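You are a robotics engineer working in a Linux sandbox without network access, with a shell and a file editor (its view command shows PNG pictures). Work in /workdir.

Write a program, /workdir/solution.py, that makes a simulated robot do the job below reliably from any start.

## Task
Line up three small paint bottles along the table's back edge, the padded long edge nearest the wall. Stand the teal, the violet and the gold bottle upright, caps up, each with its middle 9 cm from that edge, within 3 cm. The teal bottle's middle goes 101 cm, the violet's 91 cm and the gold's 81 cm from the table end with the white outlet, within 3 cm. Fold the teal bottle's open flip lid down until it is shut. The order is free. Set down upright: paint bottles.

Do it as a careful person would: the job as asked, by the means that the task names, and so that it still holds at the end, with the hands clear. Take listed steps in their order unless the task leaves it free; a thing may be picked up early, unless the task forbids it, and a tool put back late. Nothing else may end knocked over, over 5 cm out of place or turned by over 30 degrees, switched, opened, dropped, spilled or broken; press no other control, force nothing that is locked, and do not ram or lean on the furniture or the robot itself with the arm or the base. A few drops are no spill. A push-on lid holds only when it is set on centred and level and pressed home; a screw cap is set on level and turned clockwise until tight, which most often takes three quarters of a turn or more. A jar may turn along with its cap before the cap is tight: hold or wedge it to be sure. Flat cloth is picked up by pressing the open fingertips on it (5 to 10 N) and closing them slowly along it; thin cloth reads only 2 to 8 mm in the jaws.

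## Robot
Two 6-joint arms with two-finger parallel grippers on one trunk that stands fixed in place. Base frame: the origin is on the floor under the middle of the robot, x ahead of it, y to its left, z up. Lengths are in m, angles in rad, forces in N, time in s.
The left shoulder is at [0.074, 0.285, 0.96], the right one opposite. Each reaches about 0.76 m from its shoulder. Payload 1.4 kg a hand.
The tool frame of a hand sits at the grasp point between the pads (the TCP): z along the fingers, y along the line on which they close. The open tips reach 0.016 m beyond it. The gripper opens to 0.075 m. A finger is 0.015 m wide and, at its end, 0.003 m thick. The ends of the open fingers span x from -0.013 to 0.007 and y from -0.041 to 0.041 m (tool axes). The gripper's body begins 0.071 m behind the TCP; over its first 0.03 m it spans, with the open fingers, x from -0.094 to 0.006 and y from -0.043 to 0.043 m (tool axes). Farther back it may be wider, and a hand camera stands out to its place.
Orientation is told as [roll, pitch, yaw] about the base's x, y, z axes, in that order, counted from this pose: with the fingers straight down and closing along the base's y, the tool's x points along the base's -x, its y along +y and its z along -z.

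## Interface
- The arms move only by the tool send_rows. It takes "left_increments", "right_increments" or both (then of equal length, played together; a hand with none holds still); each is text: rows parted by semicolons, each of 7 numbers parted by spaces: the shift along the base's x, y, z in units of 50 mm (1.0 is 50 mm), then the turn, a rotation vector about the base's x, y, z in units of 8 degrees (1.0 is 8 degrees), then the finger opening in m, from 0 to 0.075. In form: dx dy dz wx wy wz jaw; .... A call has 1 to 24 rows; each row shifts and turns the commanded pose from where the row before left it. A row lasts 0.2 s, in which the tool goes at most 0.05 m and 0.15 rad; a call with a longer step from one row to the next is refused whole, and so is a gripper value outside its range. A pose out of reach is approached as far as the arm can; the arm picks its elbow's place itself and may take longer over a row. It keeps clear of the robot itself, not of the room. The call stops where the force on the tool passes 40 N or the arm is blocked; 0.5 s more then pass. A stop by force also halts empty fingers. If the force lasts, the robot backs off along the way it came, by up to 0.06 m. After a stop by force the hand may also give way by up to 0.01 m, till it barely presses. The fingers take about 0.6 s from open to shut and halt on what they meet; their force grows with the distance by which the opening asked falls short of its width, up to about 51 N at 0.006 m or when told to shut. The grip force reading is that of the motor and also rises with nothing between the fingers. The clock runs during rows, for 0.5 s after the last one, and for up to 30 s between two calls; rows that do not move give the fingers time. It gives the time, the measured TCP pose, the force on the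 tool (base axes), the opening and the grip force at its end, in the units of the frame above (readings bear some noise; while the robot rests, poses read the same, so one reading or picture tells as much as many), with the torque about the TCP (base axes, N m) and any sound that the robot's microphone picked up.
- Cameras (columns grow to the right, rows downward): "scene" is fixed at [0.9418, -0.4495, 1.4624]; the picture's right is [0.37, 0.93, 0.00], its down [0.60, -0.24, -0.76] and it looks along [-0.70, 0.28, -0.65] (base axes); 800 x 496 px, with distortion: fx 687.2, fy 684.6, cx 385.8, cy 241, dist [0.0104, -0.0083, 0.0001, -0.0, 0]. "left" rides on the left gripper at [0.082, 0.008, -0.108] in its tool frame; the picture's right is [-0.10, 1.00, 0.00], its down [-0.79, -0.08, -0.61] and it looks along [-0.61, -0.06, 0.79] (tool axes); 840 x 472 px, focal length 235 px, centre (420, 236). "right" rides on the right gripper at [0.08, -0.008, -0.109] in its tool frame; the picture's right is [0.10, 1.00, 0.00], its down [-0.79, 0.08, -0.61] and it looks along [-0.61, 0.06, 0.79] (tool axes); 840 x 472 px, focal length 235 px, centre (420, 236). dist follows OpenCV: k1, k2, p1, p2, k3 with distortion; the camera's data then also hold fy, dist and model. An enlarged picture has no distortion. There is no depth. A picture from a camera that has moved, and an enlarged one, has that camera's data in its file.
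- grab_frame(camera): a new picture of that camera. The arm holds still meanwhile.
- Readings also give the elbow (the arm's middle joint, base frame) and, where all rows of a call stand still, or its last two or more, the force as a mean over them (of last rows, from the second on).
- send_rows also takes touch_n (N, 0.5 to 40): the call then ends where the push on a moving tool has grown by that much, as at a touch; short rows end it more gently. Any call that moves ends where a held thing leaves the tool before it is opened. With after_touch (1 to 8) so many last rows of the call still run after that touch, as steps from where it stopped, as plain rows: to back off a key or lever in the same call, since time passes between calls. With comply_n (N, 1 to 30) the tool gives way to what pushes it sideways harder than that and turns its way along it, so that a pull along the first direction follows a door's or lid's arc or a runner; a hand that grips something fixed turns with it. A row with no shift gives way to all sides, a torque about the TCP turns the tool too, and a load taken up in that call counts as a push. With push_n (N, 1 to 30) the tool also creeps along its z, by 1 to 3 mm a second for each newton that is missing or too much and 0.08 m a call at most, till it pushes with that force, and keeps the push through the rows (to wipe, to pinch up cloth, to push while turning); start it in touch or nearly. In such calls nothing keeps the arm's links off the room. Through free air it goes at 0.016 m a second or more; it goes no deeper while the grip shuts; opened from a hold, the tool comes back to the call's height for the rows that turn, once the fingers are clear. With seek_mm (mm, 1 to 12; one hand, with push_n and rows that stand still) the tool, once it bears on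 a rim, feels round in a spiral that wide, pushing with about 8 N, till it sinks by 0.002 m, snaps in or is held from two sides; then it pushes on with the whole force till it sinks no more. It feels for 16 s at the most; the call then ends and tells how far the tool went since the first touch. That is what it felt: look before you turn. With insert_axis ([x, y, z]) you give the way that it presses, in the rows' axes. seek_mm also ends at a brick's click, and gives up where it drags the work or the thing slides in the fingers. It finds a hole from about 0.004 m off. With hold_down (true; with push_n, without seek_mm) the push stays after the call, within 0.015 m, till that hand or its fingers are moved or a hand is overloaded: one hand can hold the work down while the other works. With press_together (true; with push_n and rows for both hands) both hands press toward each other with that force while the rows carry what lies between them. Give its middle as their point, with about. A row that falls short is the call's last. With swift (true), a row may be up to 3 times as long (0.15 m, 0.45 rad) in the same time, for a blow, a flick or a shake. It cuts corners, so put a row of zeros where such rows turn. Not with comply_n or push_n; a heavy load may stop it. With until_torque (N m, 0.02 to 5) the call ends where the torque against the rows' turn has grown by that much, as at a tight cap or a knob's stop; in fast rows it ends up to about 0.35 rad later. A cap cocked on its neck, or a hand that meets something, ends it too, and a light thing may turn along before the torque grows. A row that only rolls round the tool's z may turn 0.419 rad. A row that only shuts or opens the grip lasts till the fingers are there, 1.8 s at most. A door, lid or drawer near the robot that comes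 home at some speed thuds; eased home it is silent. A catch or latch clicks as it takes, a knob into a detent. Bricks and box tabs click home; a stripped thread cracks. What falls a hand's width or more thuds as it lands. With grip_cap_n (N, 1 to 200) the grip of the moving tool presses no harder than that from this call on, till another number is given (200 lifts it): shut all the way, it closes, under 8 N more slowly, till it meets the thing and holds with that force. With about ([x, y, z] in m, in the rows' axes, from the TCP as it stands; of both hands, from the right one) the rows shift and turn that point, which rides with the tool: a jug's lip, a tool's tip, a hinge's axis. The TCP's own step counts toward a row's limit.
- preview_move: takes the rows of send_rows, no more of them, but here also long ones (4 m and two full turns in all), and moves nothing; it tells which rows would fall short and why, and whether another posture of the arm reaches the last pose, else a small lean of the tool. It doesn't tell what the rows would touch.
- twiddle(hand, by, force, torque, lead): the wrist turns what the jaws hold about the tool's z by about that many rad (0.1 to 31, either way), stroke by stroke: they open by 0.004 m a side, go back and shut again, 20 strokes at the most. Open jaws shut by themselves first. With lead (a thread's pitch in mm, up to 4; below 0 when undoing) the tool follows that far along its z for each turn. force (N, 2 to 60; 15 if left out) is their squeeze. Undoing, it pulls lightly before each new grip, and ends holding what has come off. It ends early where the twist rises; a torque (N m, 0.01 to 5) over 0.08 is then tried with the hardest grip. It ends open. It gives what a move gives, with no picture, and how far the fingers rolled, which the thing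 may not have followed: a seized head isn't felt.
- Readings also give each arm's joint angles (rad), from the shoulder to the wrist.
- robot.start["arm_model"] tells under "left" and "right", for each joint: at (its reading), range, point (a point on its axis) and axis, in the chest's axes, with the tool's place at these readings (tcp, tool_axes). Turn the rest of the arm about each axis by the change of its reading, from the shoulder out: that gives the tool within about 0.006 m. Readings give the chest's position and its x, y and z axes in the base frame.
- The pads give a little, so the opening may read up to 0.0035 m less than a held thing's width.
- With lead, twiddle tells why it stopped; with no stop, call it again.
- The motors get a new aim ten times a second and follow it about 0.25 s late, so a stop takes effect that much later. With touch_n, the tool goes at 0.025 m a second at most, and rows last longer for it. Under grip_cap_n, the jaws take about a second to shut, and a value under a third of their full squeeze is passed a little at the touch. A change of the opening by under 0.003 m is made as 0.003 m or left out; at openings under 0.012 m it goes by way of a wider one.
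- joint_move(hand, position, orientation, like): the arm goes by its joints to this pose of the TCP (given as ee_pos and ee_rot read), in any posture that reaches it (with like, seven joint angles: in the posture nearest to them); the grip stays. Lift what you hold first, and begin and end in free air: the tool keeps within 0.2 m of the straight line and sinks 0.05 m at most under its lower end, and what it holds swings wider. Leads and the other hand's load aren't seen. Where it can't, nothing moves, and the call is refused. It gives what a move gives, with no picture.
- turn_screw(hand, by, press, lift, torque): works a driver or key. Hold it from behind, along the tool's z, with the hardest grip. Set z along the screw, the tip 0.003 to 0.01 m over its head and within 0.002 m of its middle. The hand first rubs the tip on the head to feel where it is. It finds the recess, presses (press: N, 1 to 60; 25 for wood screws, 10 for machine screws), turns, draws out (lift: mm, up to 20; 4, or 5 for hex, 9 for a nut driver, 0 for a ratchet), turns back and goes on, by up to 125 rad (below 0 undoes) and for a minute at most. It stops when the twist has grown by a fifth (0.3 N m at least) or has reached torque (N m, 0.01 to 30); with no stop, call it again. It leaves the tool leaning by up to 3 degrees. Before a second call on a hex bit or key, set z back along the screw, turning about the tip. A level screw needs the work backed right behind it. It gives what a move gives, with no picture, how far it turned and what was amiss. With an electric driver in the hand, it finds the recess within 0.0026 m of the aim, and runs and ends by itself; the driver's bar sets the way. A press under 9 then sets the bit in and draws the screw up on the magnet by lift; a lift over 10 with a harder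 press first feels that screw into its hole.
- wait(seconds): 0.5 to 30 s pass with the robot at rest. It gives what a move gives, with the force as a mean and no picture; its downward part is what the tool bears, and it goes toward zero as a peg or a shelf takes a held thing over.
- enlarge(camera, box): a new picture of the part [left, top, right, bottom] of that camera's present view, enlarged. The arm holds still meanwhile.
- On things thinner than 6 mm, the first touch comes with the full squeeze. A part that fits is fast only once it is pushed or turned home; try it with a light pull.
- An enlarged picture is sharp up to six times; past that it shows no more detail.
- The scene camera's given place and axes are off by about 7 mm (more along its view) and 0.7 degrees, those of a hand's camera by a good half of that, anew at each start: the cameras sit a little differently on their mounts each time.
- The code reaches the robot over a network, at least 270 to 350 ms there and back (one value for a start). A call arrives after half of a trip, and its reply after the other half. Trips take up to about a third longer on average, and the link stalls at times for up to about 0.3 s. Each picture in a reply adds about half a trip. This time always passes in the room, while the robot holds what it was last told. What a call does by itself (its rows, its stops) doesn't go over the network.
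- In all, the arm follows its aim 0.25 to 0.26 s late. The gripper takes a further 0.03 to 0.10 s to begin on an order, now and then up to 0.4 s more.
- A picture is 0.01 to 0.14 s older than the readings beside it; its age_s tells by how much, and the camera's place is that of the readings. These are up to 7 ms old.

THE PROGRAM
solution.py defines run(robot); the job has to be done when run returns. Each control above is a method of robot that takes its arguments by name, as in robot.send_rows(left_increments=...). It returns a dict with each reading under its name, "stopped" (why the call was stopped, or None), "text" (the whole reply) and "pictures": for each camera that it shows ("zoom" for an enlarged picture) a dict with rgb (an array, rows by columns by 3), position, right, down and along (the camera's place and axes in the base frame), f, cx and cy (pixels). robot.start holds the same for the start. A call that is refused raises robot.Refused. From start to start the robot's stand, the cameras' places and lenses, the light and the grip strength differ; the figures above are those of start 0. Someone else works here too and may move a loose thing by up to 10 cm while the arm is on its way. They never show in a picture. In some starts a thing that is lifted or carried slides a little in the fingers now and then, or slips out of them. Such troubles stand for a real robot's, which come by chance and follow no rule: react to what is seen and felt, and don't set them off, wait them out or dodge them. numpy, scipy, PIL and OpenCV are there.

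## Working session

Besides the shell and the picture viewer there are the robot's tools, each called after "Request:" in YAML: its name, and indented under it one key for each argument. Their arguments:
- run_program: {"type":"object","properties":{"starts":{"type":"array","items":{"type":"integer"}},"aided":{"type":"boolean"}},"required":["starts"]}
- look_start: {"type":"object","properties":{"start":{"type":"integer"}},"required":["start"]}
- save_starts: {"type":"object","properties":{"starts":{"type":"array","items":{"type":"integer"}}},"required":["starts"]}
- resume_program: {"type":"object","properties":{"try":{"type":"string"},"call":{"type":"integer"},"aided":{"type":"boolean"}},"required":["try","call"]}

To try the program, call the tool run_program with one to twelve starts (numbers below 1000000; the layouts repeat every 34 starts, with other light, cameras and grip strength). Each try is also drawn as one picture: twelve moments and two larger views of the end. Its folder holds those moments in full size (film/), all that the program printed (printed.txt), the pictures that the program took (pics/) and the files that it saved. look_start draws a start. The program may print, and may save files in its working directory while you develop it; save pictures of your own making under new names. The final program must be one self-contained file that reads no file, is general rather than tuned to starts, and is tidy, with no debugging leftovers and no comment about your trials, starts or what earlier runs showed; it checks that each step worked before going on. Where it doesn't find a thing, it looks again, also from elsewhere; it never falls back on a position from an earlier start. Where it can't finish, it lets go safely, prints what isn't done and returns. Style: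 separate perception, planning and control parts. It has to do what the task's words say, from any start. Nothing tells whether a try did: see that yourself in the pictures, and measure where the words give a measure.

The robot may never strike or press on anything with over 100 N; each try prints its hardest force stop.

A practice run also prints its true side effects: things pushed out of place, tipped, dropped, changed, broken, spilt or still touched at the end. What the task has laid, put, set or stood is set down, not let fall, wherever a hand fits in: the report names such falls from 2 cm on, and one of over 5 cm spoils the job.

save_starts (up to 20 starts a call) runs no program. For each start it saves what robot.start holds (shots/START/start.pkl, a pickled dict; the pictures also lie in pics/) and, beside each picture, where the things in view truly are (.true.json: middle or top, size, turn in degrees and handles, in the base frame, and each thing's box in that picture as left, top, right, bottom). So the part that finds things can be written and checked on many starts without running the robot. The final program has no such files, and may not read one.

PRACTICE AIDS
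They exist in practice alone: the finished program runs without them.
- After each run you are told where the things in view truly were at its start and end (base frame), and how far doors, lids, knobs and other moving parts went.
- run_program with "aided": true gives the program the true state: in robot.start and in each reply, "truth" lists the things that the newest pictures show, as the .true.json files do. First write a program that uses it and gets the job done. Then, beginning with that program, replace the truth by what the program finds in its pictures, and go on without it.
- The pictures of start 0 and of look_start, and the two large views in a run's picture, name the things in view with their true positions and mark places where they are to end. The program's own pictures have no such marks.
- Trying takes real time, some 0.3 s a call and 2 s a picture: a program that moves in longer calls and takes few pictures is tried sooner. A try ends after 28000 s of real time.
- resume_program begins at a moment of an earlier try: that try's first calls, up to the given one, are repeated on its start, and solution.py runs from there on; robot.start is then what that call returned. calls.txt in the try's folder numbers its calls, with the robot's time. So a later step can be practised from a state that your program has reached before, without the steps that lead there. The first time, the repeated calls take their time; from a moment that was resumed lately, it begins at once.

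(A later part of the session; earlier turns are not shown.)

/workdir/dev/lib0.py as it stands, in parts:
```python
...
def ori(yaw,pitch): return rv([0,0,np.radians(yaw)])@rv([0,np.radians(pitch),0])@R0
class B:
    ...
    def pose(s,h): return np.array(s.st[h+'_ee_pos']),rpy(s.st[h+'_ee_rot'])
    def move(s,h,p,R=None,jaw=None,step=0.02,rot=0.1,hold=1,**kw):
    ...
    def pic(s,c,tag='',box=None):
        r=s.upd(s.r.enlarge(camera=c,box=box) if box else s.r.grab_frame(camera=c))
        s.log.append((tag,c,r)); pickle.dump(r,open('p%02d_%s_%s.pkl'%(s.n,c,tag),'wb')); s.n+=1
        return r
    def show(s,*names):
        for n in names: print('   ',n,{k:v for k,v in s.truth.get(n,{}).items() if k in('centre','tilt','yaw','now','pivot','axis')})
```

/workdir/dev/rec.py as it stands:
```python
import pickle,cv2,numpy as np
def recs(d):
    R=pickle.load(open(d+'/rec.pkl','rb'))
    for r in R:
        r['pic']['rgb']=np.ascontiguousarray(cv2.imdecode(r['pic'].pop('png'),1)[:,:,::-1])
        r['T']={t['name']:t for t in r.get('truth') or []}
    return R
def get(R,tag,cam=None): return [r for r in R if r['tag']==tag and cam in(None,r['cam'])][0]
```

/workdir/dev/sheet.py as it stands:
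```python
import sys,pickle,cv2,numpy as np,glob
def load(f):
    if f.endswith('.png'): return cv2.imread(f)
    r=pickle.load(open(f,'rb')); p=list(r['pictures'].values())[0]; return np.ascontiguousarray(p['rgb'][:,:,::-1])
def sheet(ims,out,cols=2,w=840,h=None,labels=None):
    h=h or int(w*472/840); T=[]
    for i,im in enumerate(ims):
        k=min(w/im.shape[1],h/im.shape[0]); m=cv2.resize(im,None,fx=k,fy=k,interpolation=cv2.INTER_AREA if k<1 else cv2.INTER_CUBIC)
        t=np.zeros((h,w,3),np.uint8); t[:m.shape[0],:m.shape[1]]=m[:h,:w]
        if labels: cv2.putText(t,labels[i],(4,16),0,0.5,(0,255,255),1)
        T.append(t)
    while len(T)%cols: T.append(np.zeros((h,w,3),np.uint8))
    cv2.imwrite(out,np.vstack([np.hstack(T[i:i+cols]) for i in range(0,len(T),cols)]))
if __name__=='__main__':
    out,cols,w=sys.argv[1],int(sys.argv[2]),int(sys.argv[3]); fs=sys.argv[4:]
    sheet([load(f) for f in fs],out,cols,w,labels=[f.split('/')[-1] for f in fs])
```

View /workdir/my/a.png

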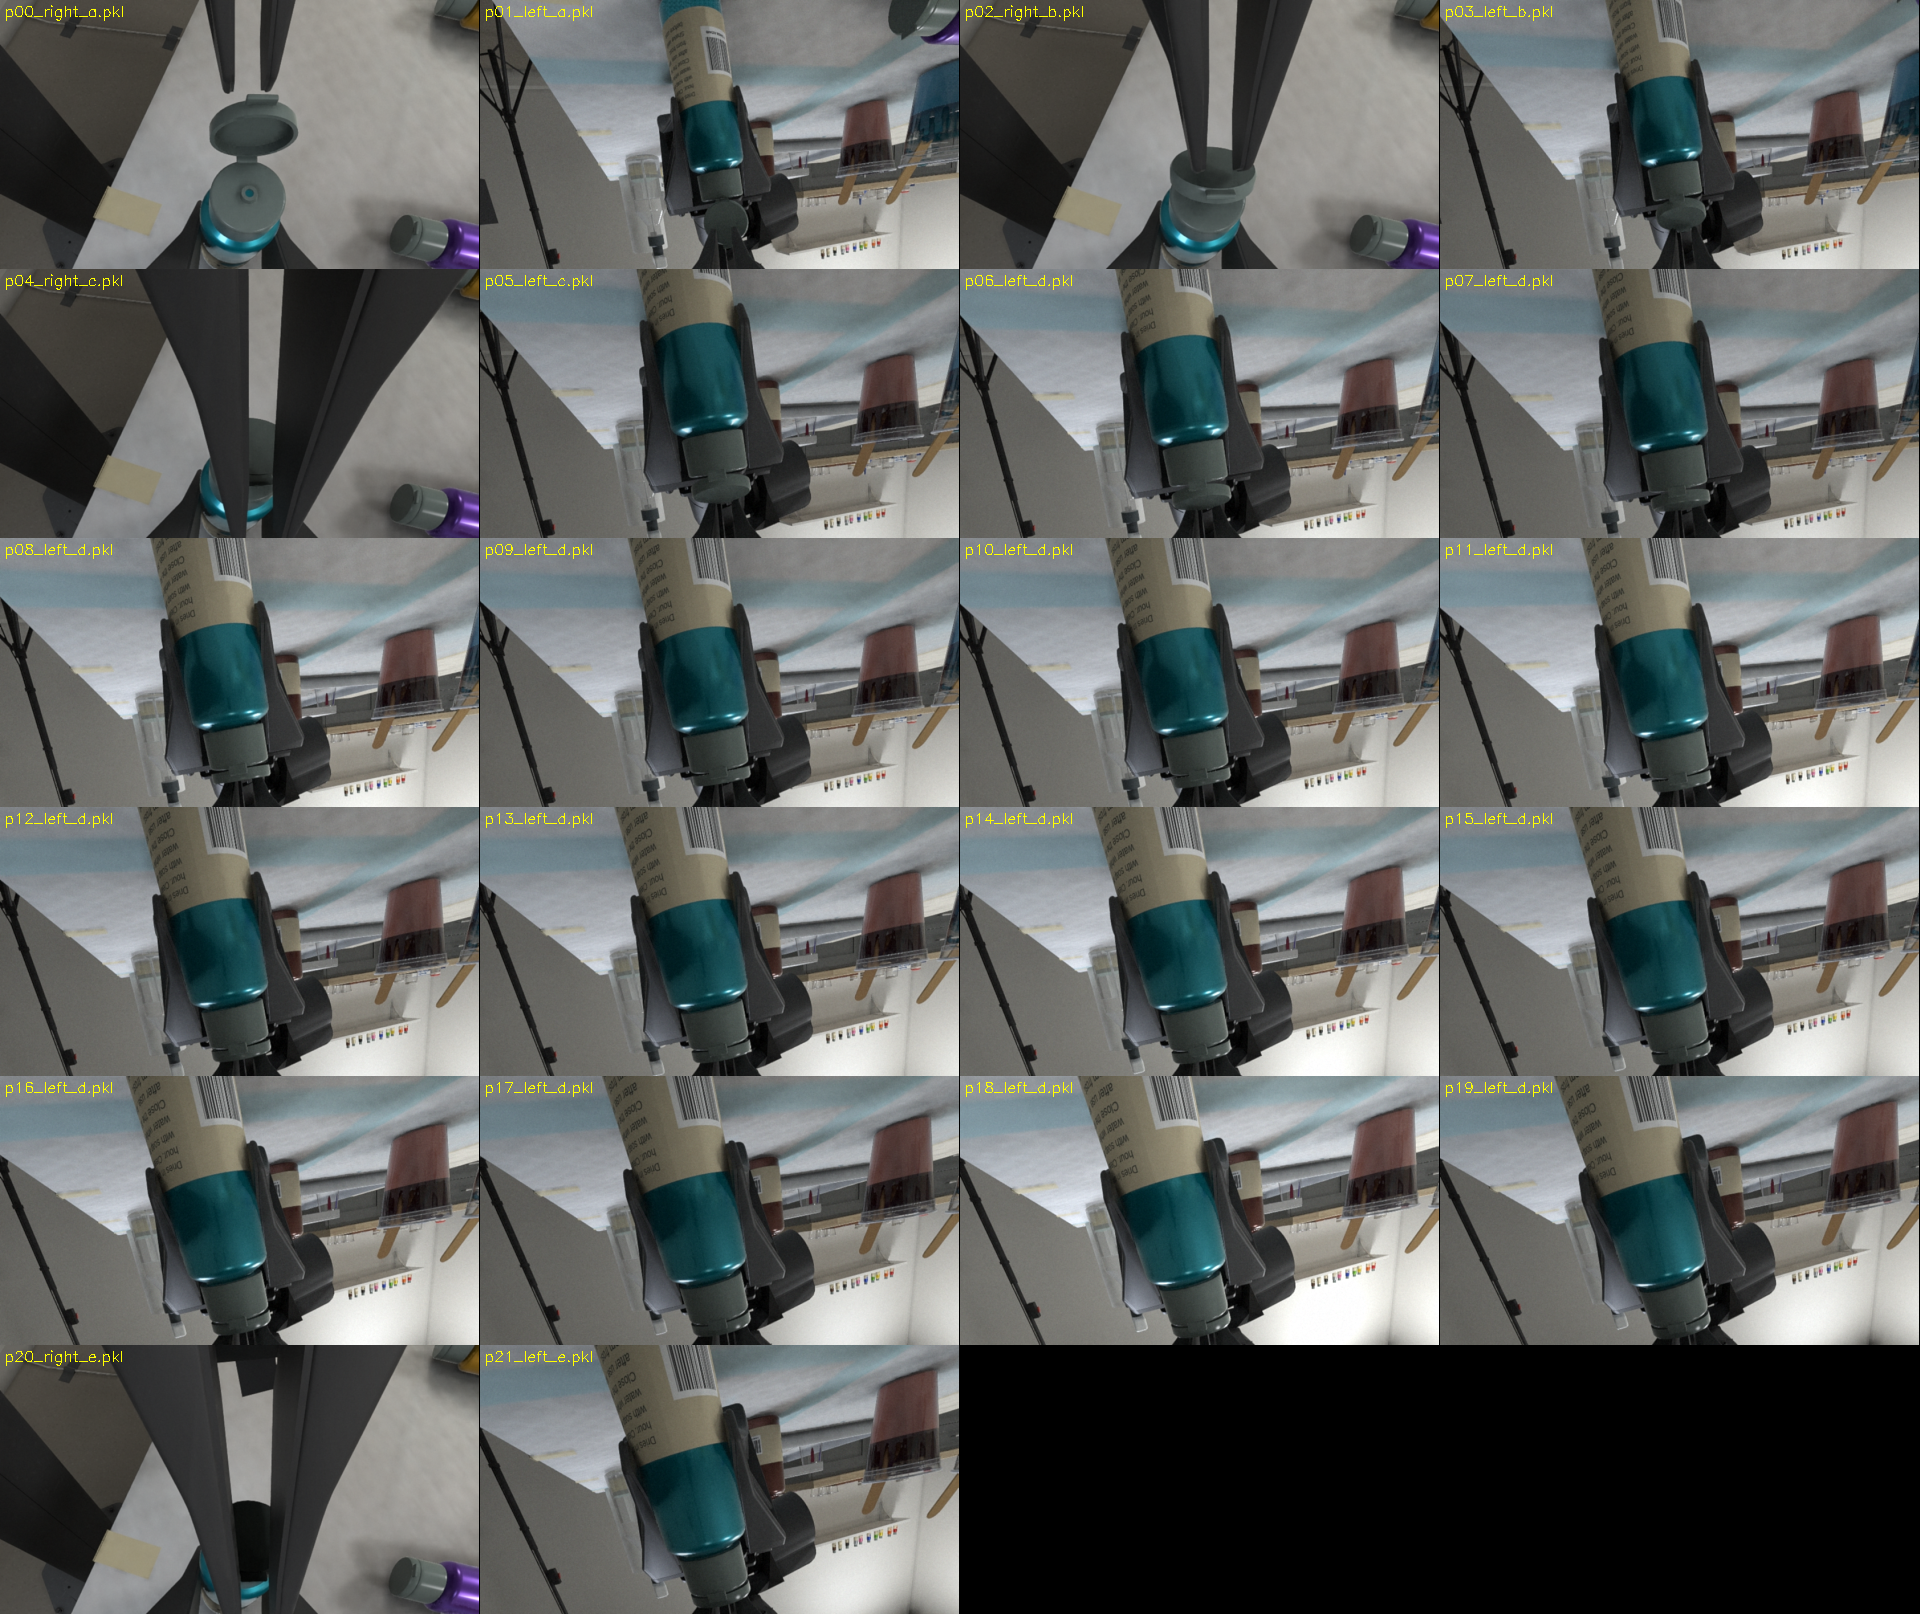

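```bash
cd /workdir; cat > dev/e6.py <<'E'
import sys
def run(robot):
    out=open('log.txt','w',buffering=1)
    so=sys.stdout; sys.stdout=out
    try: run2(robot)
    finally: sys.stdout=so
def run2(robot):
    b=B(robot); b.jaw['right']=0.0; b.jaw['left']=0.008
    piv=np.array([ 0.404,-0.091,0.862]); u=np.array([0.361,-0.9326,0]); off=np.array([0.014,0.010,-0.017])
    yaw=np.degrees(np.arctan2(u[1],u[0])); R=ori(yaw,-70); tip=np.array([0.007,0.0,0.016]); Z=np.array([0,0,1.])
    def at(d,h): return piv+u*d+Z*h-R@tip-off
    def look(t):
        b.pic('right',t,[300,40,560,260]); b.pic('left',t,[250,0,590,240]); b.show('teal bottle lid','teal paint bottle')
    P=at(0.036,0.013); cmd=np.zeros(3)
    for k in range(12):
        p,_=b.pose('left'); e=P-p; e[2]=0
        r=b.move('left',p-Z*0.008+e*2,None,step=0.004,hold=3); print(r['text'].split('chest axes')[1][70:],[k for k in r if k not in robot.start],r.get('left_mean force'),'xy',((b.pose('left')[0]-P)*1e3).round(1))
        b.pic('left','d',[250,0,590,240]); b.show('teal bottle lid','teal paint bottle')
        if b.truth['teal bottle lid']['now']<1: print(r['text']); break
    look('e')
E
cat dev/lib0.py dev/e6.py > solution.py; tail -5 runs/010_start1/calls.txt
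```

```text
82 100.9 s enlarge
83 103.1 s send_rows
84 103.4 s enlarge
85 103.9 s enlarge
86 104.3 s enlarge
```

Request:
resume_program:
  try: "runs/010_start1"
  call: 83
  aided: true

```text
start 1: the program ran to its end; ended at 119 s after 14 calls; force stops 0; side effects: bottle teal is still touched; bottle teal lid is still touched; picture: runs/011_start1/film.png
truly, at the start (base frame, m): teal paint bottle middle [0.547, -0.161, 0.779], turned 92.0 degrees; padded table back top [0.385, 0.0, 0.762], turned 90.0 degrees; teal bottle lid middle [0.482, -0.163, 0.765], turned to 87.5 degrees (shut 0.0, open 150.0); violet paint bottle middle [0.558, -0.057, 0.778], turned 94.0 degrees; gold paint bottle middle [0.555, 0.145, 0.778], turned 92.0 degrees; teal bottle cap middle [0.503, -0.162, 0.78], turned 92.0 degrees; berry bottle lid middle [0.45, 0.3, 0.863], turned to -0.0 degrees (shut 0.0, open 150.0); berry bottle cap middle [0.45, 0.3, 0.853], turned 90.0 degrees; gold bottle lid middle [0.501, 0.143, 0.778], turned to 0.0 degrees (shut 0.0, open 150.0); violet bottle lid middle [0.505, -0.061, 0.778], turned to 0.0 degrees (shut 0.0, open 150.0); gold bottle cap middle [0.511, 0.143, 0.778], turned 92.0 degrees; berry paint bottle middle [0.45, 0.3, 0.81], turned 90.0 degrees; violet bottle cap middle [0.515, -0.06, 0.778], turned 94.0 degrees; copper jar cap middle [0.55, -0.33, 0.856], turned 90.0 degrees; copper paint jar middle [0.55, -0.33, 0.811], turned 90.0 degrees; clean stir stick middle [0.393, 0.427, 0.839], turned 21.0 degrees
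truly, at the end (base frame, m): teal paint bottle middle [0.407, -0.105, 0.811], turned 22.0 degrees; padded table back top [0.385, 0.0, 0.762], turned 90.0 degrees; teal bottle lid middle [0.411, -0.108, 0.864], turned to 0.6 degrees (shut 0.0, open 150.0); violet paint bottle middle [0.558, -0.057, 0.778], turned 94.0 degrees; gold paint bottle middle [0.555, 0.145, 0.778], turned 92.0 degrees; teal bottle cap middle [0.41, -0.107, 0.854], turned 22.0 degrees; violet bottle lid middle [0.505, -0.061, 0.778], turned to 0.0 degrees (shut 0.0, open 150.0); violet bottle cap middle [0.515, -0.06, 0.778], turned 94.0 degrees; copper jar cap middle [0.55, -0.33, 0.856], turned 90.0 degrees; copper paint jar middle [0.55, -0.33, 0.811], turned 90.0 degrees; violet stir stick middle [0.667, -0.075, 0.831], turned -19.0 degrees; gold bottle lid middle [0.501, 0.143, 0.778], turned to 0.0 degrees (shut 0.0, open 150.0); teal stir stick middle [0.678, -0.173, 0.83], turned -2.0 degrees; violet paint cup middle [0.674, -0.056, 0.806], turned 90.0 degrees; gold bottle cap middle [0.511, 0.143, 0.778], turned 92.0 degrees; teal paint cup middle [0.679, -0.154, 0.806], turned 90.0 degrees
truly, parts that move: teal bottle lid turns from 0 (shut) to 150 (open) degrees: 87.5 at the start, 0.6 to 87.5 on the way, 0.6 at the end; berry bottle lid turns from 0 (shut) to 150 (open) degrees: -0 at the start, -0 to -0 on the way, -0 at the end; gold bottle lid turns from 0 (shut) to 150 (open) degrees: 0 at the start, 0 to 0 on the way, 0 at the end; violet bottle lid turns from 0 (shut) to 150 (open) degrees: 0 at the start, 0 to 0 on the way, 0 at the end
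```

```bash
cd /workdir; d=runs/011_start1; cat $d/log.txt | sed -e "s/'axis.*'now'/now/; s/ left to \[[^]]*\]//; s/\['left_mean force', 'right_mean force'\]//" | cut -c1-260; python dev/sheet.py my/a.png 4 400 $d/p*.pkl
```

```text
t=105.2 err mm [ 1.  -3.5  7.8] deg [-1.2 -1.1 -0.3] F [-1.5, -0.5, 9.8] w 0.0083 0.1 stop None []
 [] [-1.77, -0.32, 9.25] xy [  0.3  -1.5 -13.9]
    teal bottle lid {'centre': [0.409, -0.106, 0.865], now: 5.9}
    teal paint bottle {'centre': [0.405, -0.104, 0.811], 'yaw': 22.0, 'tilt': 4}
t=107.6 err mm [ 0.5 -3.3  7.5] deg [-1.2 -1.  -0.4] F [-2.2, -0.7, 9.4] w 0.0083 0.3 stop None []
 [] [-1.89, -0.89, 9.85] xy [  0.3  -1.8 -14.4]
    teal bottle lid {'centre': [0.41, -0.106, 0.865], now: 5.9}
    teal paint bottle {'centre': [0.406, -0.105, 0.811], 'yaw': 22.0, 'tilt': 5}
t=110.1 err mm [ 0.3 -3.7  7.5] deg [-1.1 -1.  -0.4] F [-2.1, 0.0, 11.2] w 0.0083 0.1 stop None []
 [] [-2.1, -0.79, 11.18] xy [  0.1  -1.9 -14.9]
    teal bottle lid {'centre': [0.41, -0.107, 0.865], now: 5.6}
    teal paint bottle {'centre': [0.406, -0.105, 0.811], 'yaw': 22.0, 'tilt': 5}
t=112.5 err mm [-0.3 -3.3  6.9] deg [-1.1 -1.  -0.6] F [-2.2, -1.1, 12.2] w 0.0083 0.6 stop None []
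 [] [-2.89, -1.15, 11.95] xy [ -0.3  -1.4 -16. ]
    teal bottle lid {'centre': [0.41, -0.107, 0.865], now: 5.4}
    teal paint bottle {'centre': [0.406, -0.105, 0.811], 'yaw': 22.0, 'tilt': 5}
t=115.0 err mm [-0.8 -3.   5.8] deg [-0.9 -0.8 -0.5] F [-3.4, -0.2, 11.2] w 0.0083 0.2 stop None []
 [] [-3.86, -0.66, 12.1] xy [ -0.4  -1.6 -18.2]
    teal bottle lid {'centre': [0.41, -0.108, 0.864], now: 1.0}
    teal paint bottle {'centre': [0.406, -0.105, 0.811], 'yaw': 22.0, 'tilt': 5}
t=117.5 err mm [-0.7 -3.   7.6] deg [-1.  -1.  -0.7] F [-4.3, -0.6, 14.1] w 0.0083 0.5 stop None []
ick ['heard'] [-4.35, -0.33, 14.61] xy [ -0.2  -1.4 -18.6]
    teal bottle lid {'centre': [0.411, -0.108, 0.864], now: 0.7}
    teal paint bottle {'centre': [0.407, -0.105, 0.811], 'yaw': 22.0, 'tilt': 5}
clock: 117.5
left_ee_pos: [0.3982, -0.1242, 0.8855]
left_ee_rot: [1.319, -1.436, -2.571]
left_force: [-4.3, -0.6, 14.1]
left_mean force: [-4.35, -0.33, 14.61]
left_torque: [0.24, 0.25, 0.09]
left_grip_width: 0.0083
left_grasp_force: 0.5
left_joint angles: [0.764, 0.719, 0.0, 2.159, -1.271, 1.087, -0.147]
left_elbow: [0.1998, 0.1661, 1.159]
right_ee_pos: [0.4016, -0.1018, 0.8174]
right_ee_rot: [0.007, 0.887, -1.229]
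right_force: [-1.5, 0.8, 0.1]
right_mean force: [-2.33, 0.41, 0.63]
right_torque: [-0.07, 0.06, 0.02]
right_grip_width: 0.0313
right_grasp_force: 56.0
right_joint angles: [0.127, 0.887, 0.0, 1.644, 0.855, 0.71, 1.246]
right_elbow: [0.2831, -0.2711, 1.1269]
left joints allow a turn about the tool's z of: [1.92, -2.269]
chest position: [-0.0002, 0.0, 0.96]
chest axes: [[1.0, 0.0, 0.0002], [0.0, 1.0, 0.0], [-0.0002, 0.0, 1.0]]
heard: click
    teal bottle lid {'centre': [0.411, -0.108, 0.864], now: 0.6}
    teal paint bottle {'centre': [0.407, -0.105, 0.811], 'yaw': 22.0, 'tilt': 5}
```

View /workdir/my/a.png

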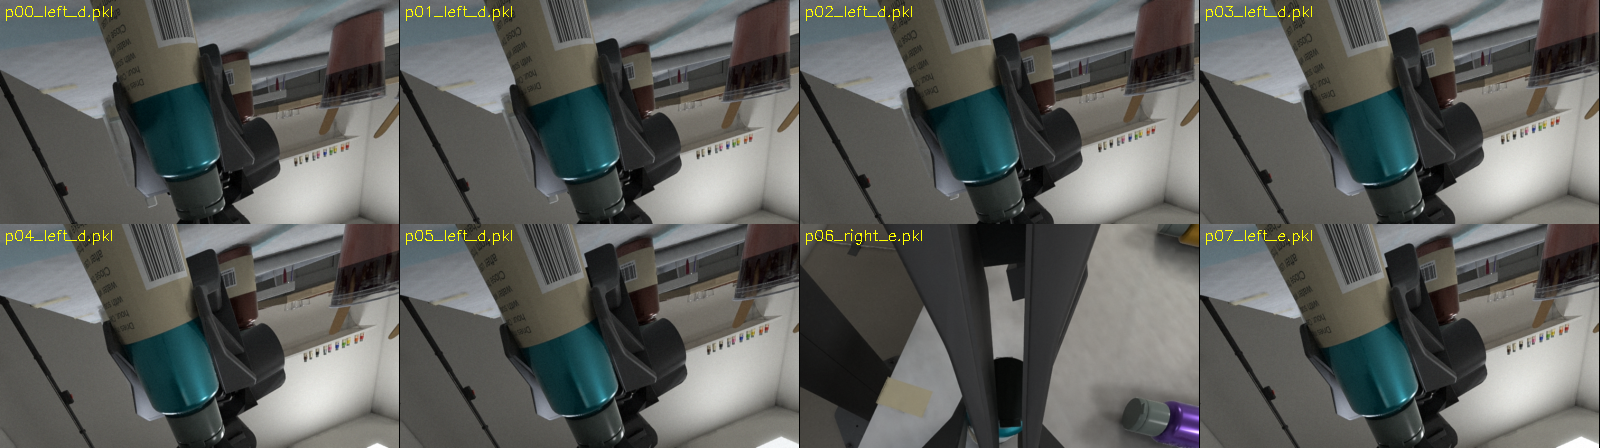

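```bash
cd /workdir
cat > /tmp/s1.py <<'E'
import sys; sys.path.insert(0,'dev')
from rec import *; from sheet import sheet
ims=[];L=[]
for s in (0,4):
    R=recs('runs/008_start%d'%s)
    for t in ('over2','end0','end1','end2'): ims.append(get(R,t)['pic']['rgb'][:,:,::-1]); L.append(t)
sheet([ims[i] for i in (0,1,2,3,6,7)],'my/r1.png',2,840,labels=[L[i] for i in (0,1,2,3,6,7)])
E
python /tmp/s1.py
```

```text
(no output)
```

View /workdir/my/r1.png

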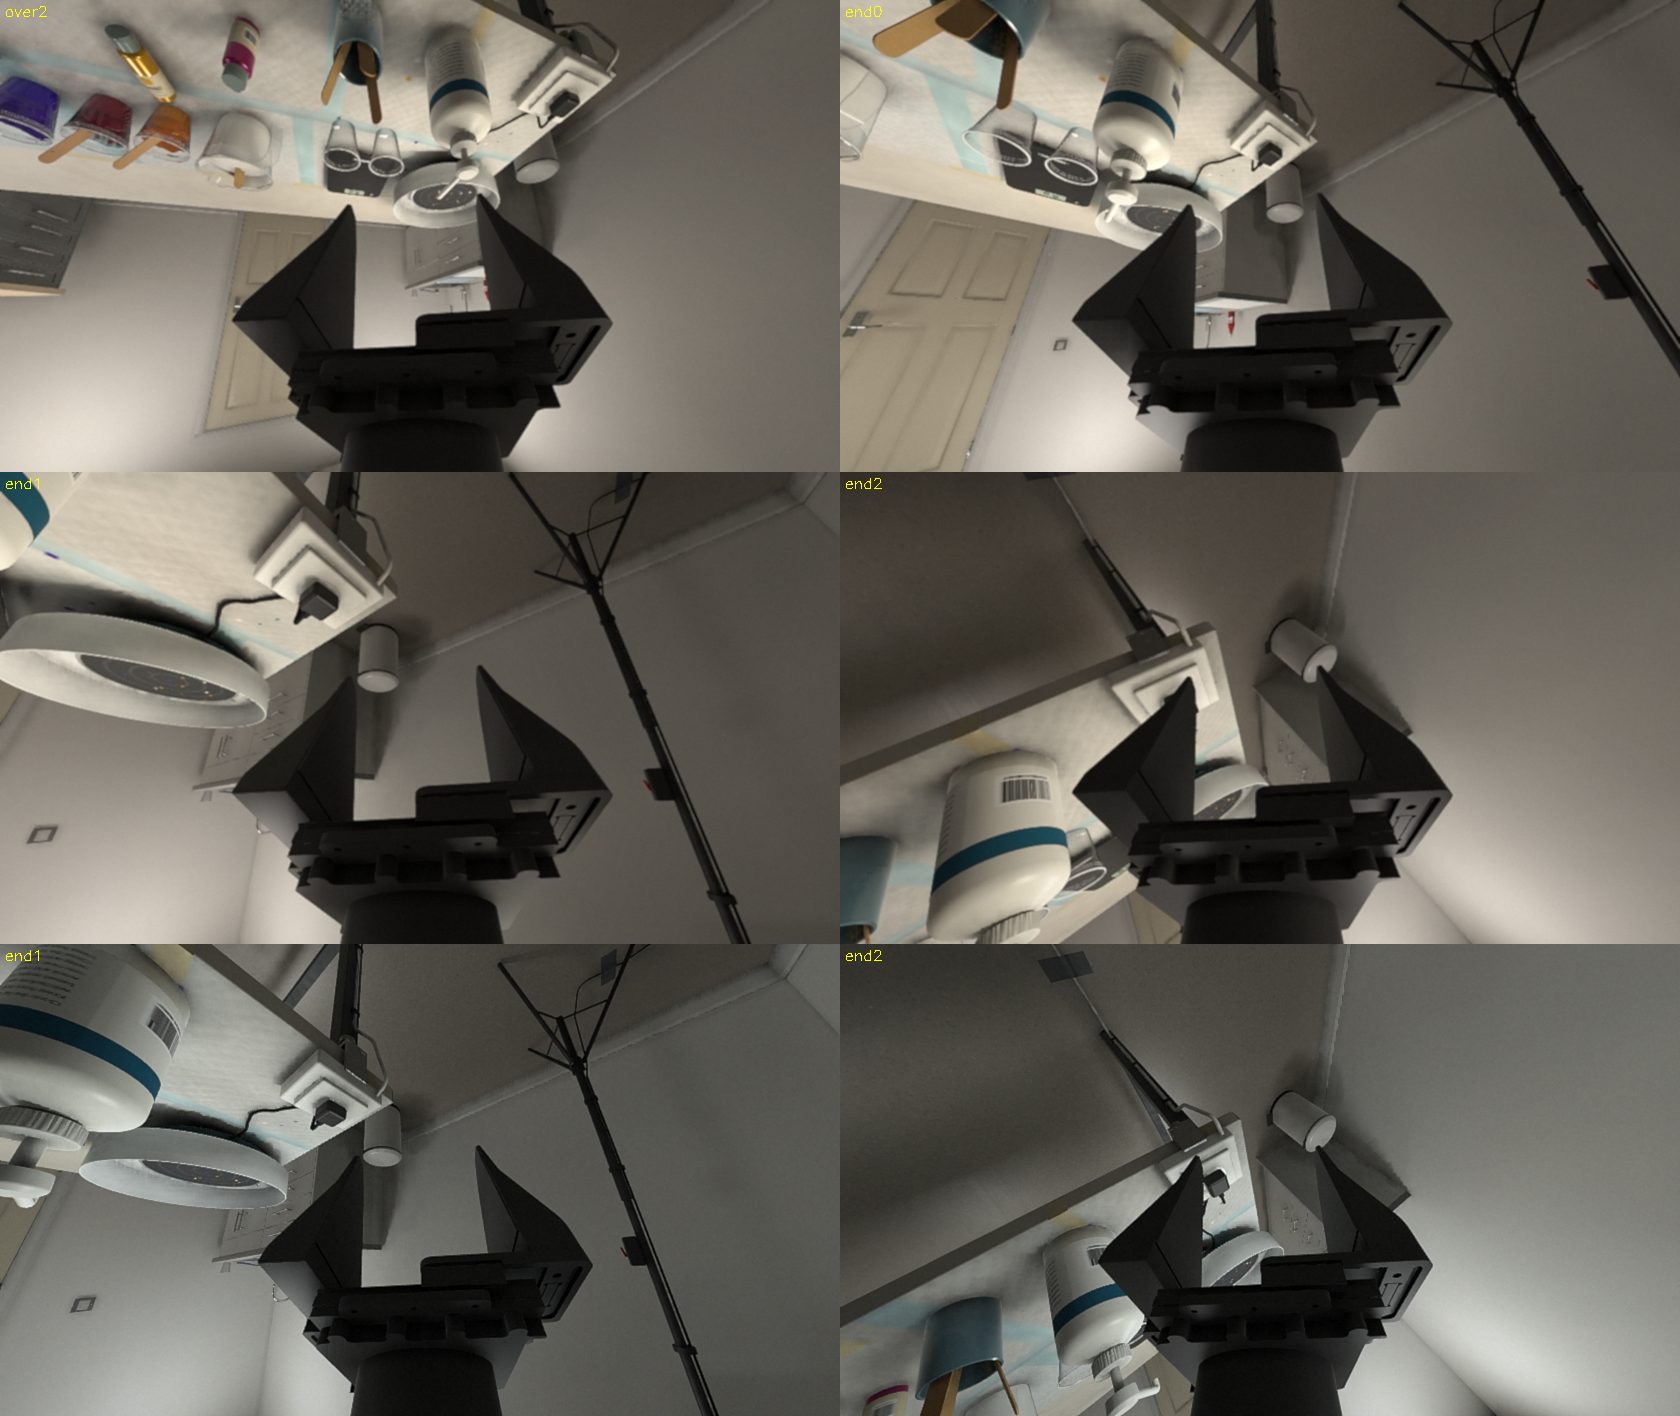

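```bash
cd /workdir; cat > /tmp/s2.py <<'E'
import sys,json; sys.path.insert(0,'dev')
from rec import *; from sheet import sheet
ims=[];L=[];F=[]
for s in range(34):
    st=pickle.load(open('shots/%d/start.pkl'%s,'rb'))
    F.append([st['pictures'][c]['f'] for c in('left','right','scene')])
    T=json.load(open('shots/%d/pics/000_scene.true.json'%s)); T=T if isinstance(T,list) else T['things']
    B=np.array([t['box'] for t in T if t['name'] in('teal paint bottle','gold paint bottle','violet paint bottle')])
    im=st['pictures']['scene']['rgb'][:,:,::-1]
    x0,y0=np.maximum(B[:,:2].min(0)-25,0).astype(int); x1,y1=(B[:,2:].max(0)+25).astype(int)
    ims.append(im[y0:y1,x0:x1]); L.append(str(s))
sheet(ims,'my/r1.png',6,320,200,labels=L)
F=np.array(F); print(F.min(0),F.max(0))
E
python /tmp/s2.py
```

```text
[235.1 235.1 504.1] [235.1 235.1 687.2]
```

View /workdir/my/r1.png

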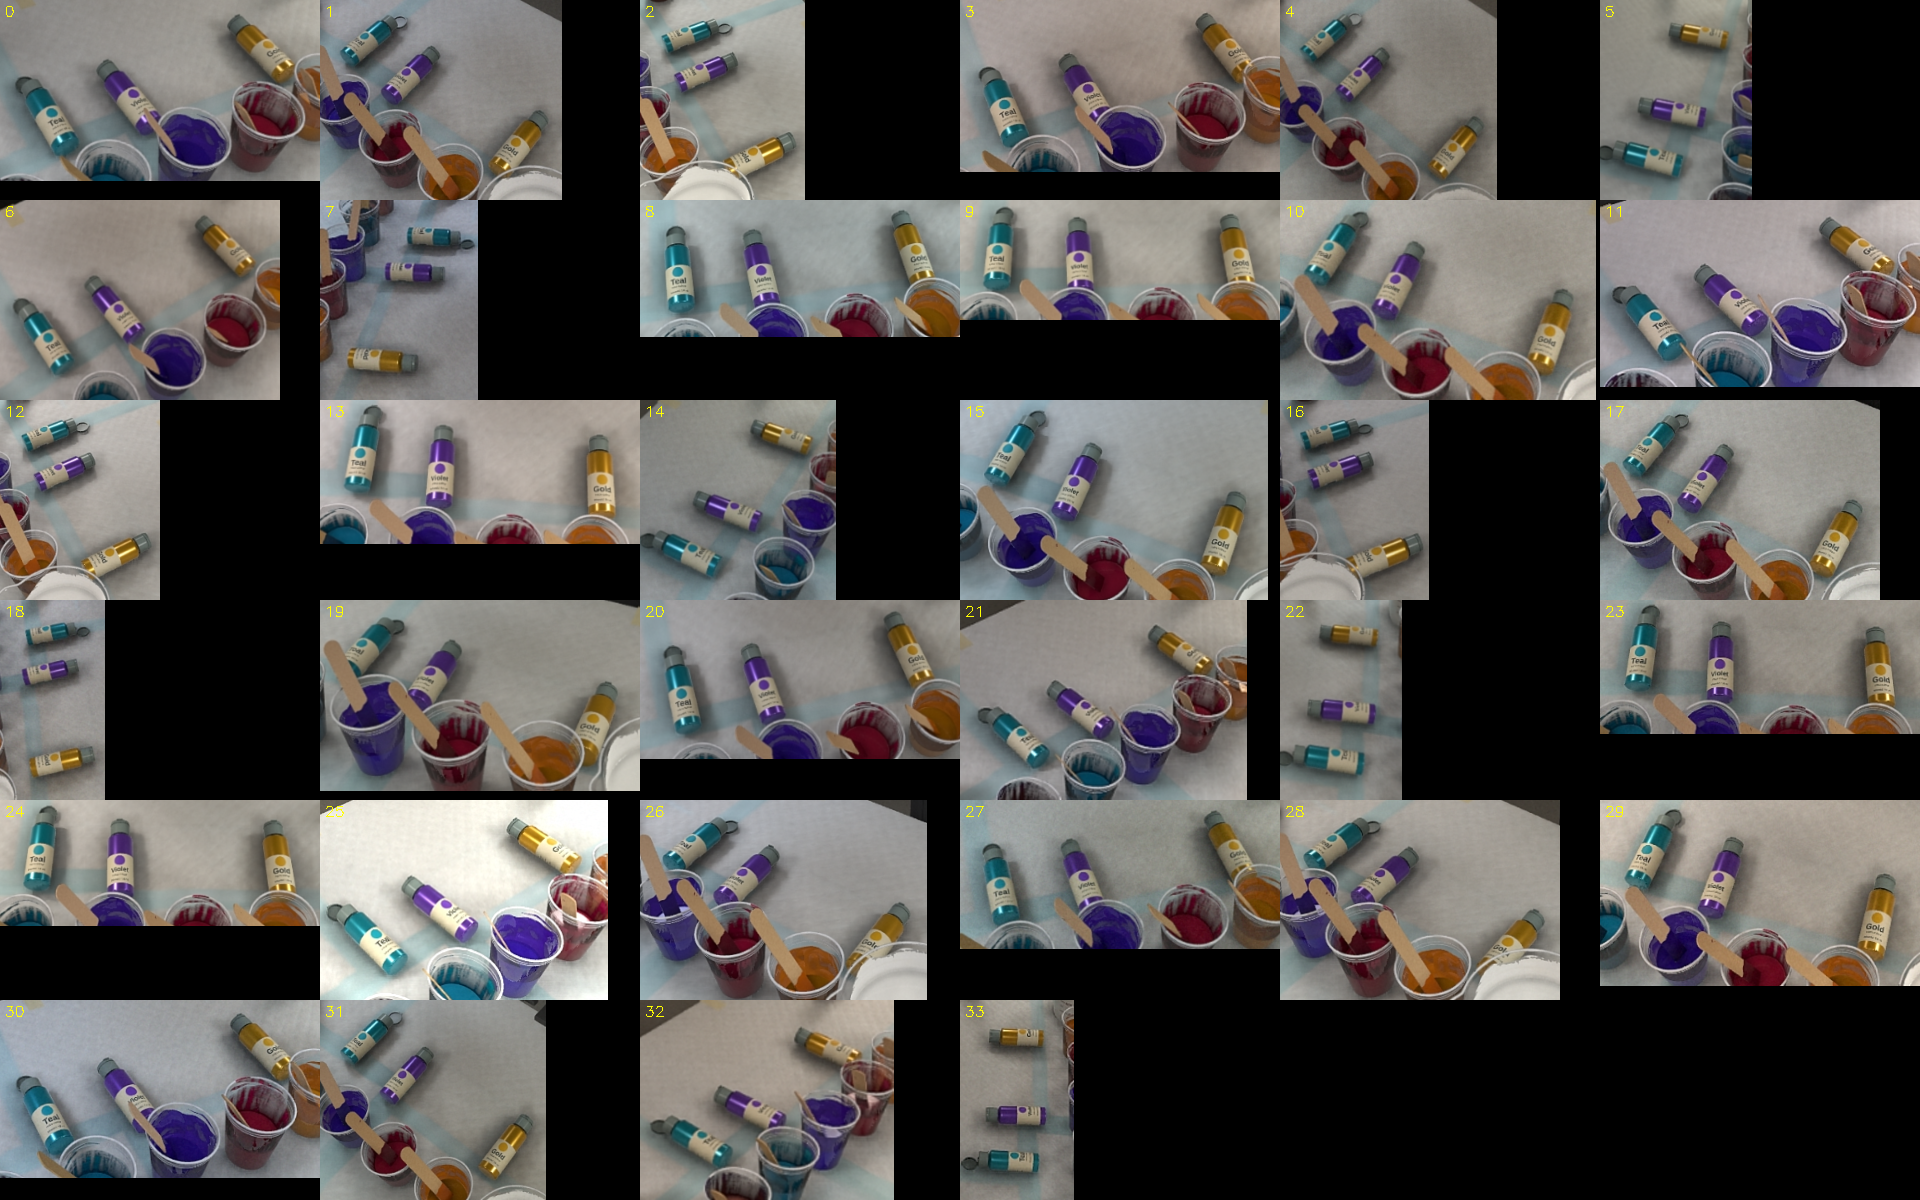

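```bash
mkdir -p /workdir/src; cd /workdir; cat > src/00_head.py <<'E'
"""Stands the teal, violet and gold paint bottles along the table's back edge and shuts the teal lid.

Parts: geometry and robot model, perception, planning, control, and the job itself.
Lengths are in m, forces in N, angles in rad unless a name or a comment says degrees.
"""
import itertools
from dataclasses import dataclass, replace

import cv2
import numpy as np
from scipy import ndimage
from scipy.spatial.transform import Rotation

# The job: how far each bottle stands from the back edge and from the end with the outlet.
FROM_EDGE = 0.09
FROM_END = {"gold": 0.81, "violet": 0.91, "teal": 1.01}
OPEN_LID = "teal"

# The bottle, by height over its foot.
RADIUS = 0.0165
MIDDLE = 0.048
CAP_RADIUS = 0.013
HINGE_HEIGHT = 0.099
LENGTH = 0.103

HANDS = ("left", "right")
X, Y, UP = np.eye(3)


# =====================================================================================
# Geometry
# =====================================================================================

def turn(vector):
    """Rotation matrix (or matrices) of a rotation vector."""
    return Rotation.from_rotvec(vector).as_matrix()


def turn_vector(matrix):
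    return Rotation.from_matrix(matrix).as_rotvec()


def unit(v):
    return v / np.maximum(np.linalg.norm(v, axis=-1, keepdims=True), 1e-9)


def level(heading):
    """Level unit vector(s) of a heading in degrees."""
    a = np.radians(heading)
    return np.stack([np.cos(a), np.sin(a), np.zeros_like(a)], -1)


def heading_of(v):
    return np.degrees(np.arctan2(v[..., 1], v[..., 0]))


def wrap(degrees):
    return (degrees + 180.0) % 360.0 - 180.0


def nearest_rotation(matrix):
    u, _, vt = np.linalg.svd(matrix)
    return u @ vt


FINGERS_DOWN = np.diag([-1.0, 1.0, -1.0])


def posture(heading, pitch):
    """Tool axes, from degrees. Pitch 0 is fingers down; below 0 they point toward the heading
    with the camera beneath them, above 0 away from it with the camera above them."""
    return turn(np.radians(heading) * UP) @ turn(np.radians(pitch) * Y) @ FINGERS_DOWN
E
cat > /tmp/pf.py <<'E'
import sys; sys.path.insert(0,'dev')
from rec import *; from sheet import sheet
r=pickle.load(open('runs/009_start1/p01_right_b.pkl','rb'))['pictures']['right']['rgb'][:,:,::-1]
a=r[195:305,535:745]
r=pickle.load(open('runs/009_start1/p02_left_b.pkl','rb'))['pictures']['left']['rgb'][:,:,::-1]
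b=cv2.rotate(r[5:225,330:445],cv2.ROTATE_90_CLOCKWISE)
b=np.clip(b*1.8,0,255).astype(np.uint8)
sheet([a,b],'my/a.png',2,900,470)
E
python /tmp/pf.py
```

```text
(no output)
```

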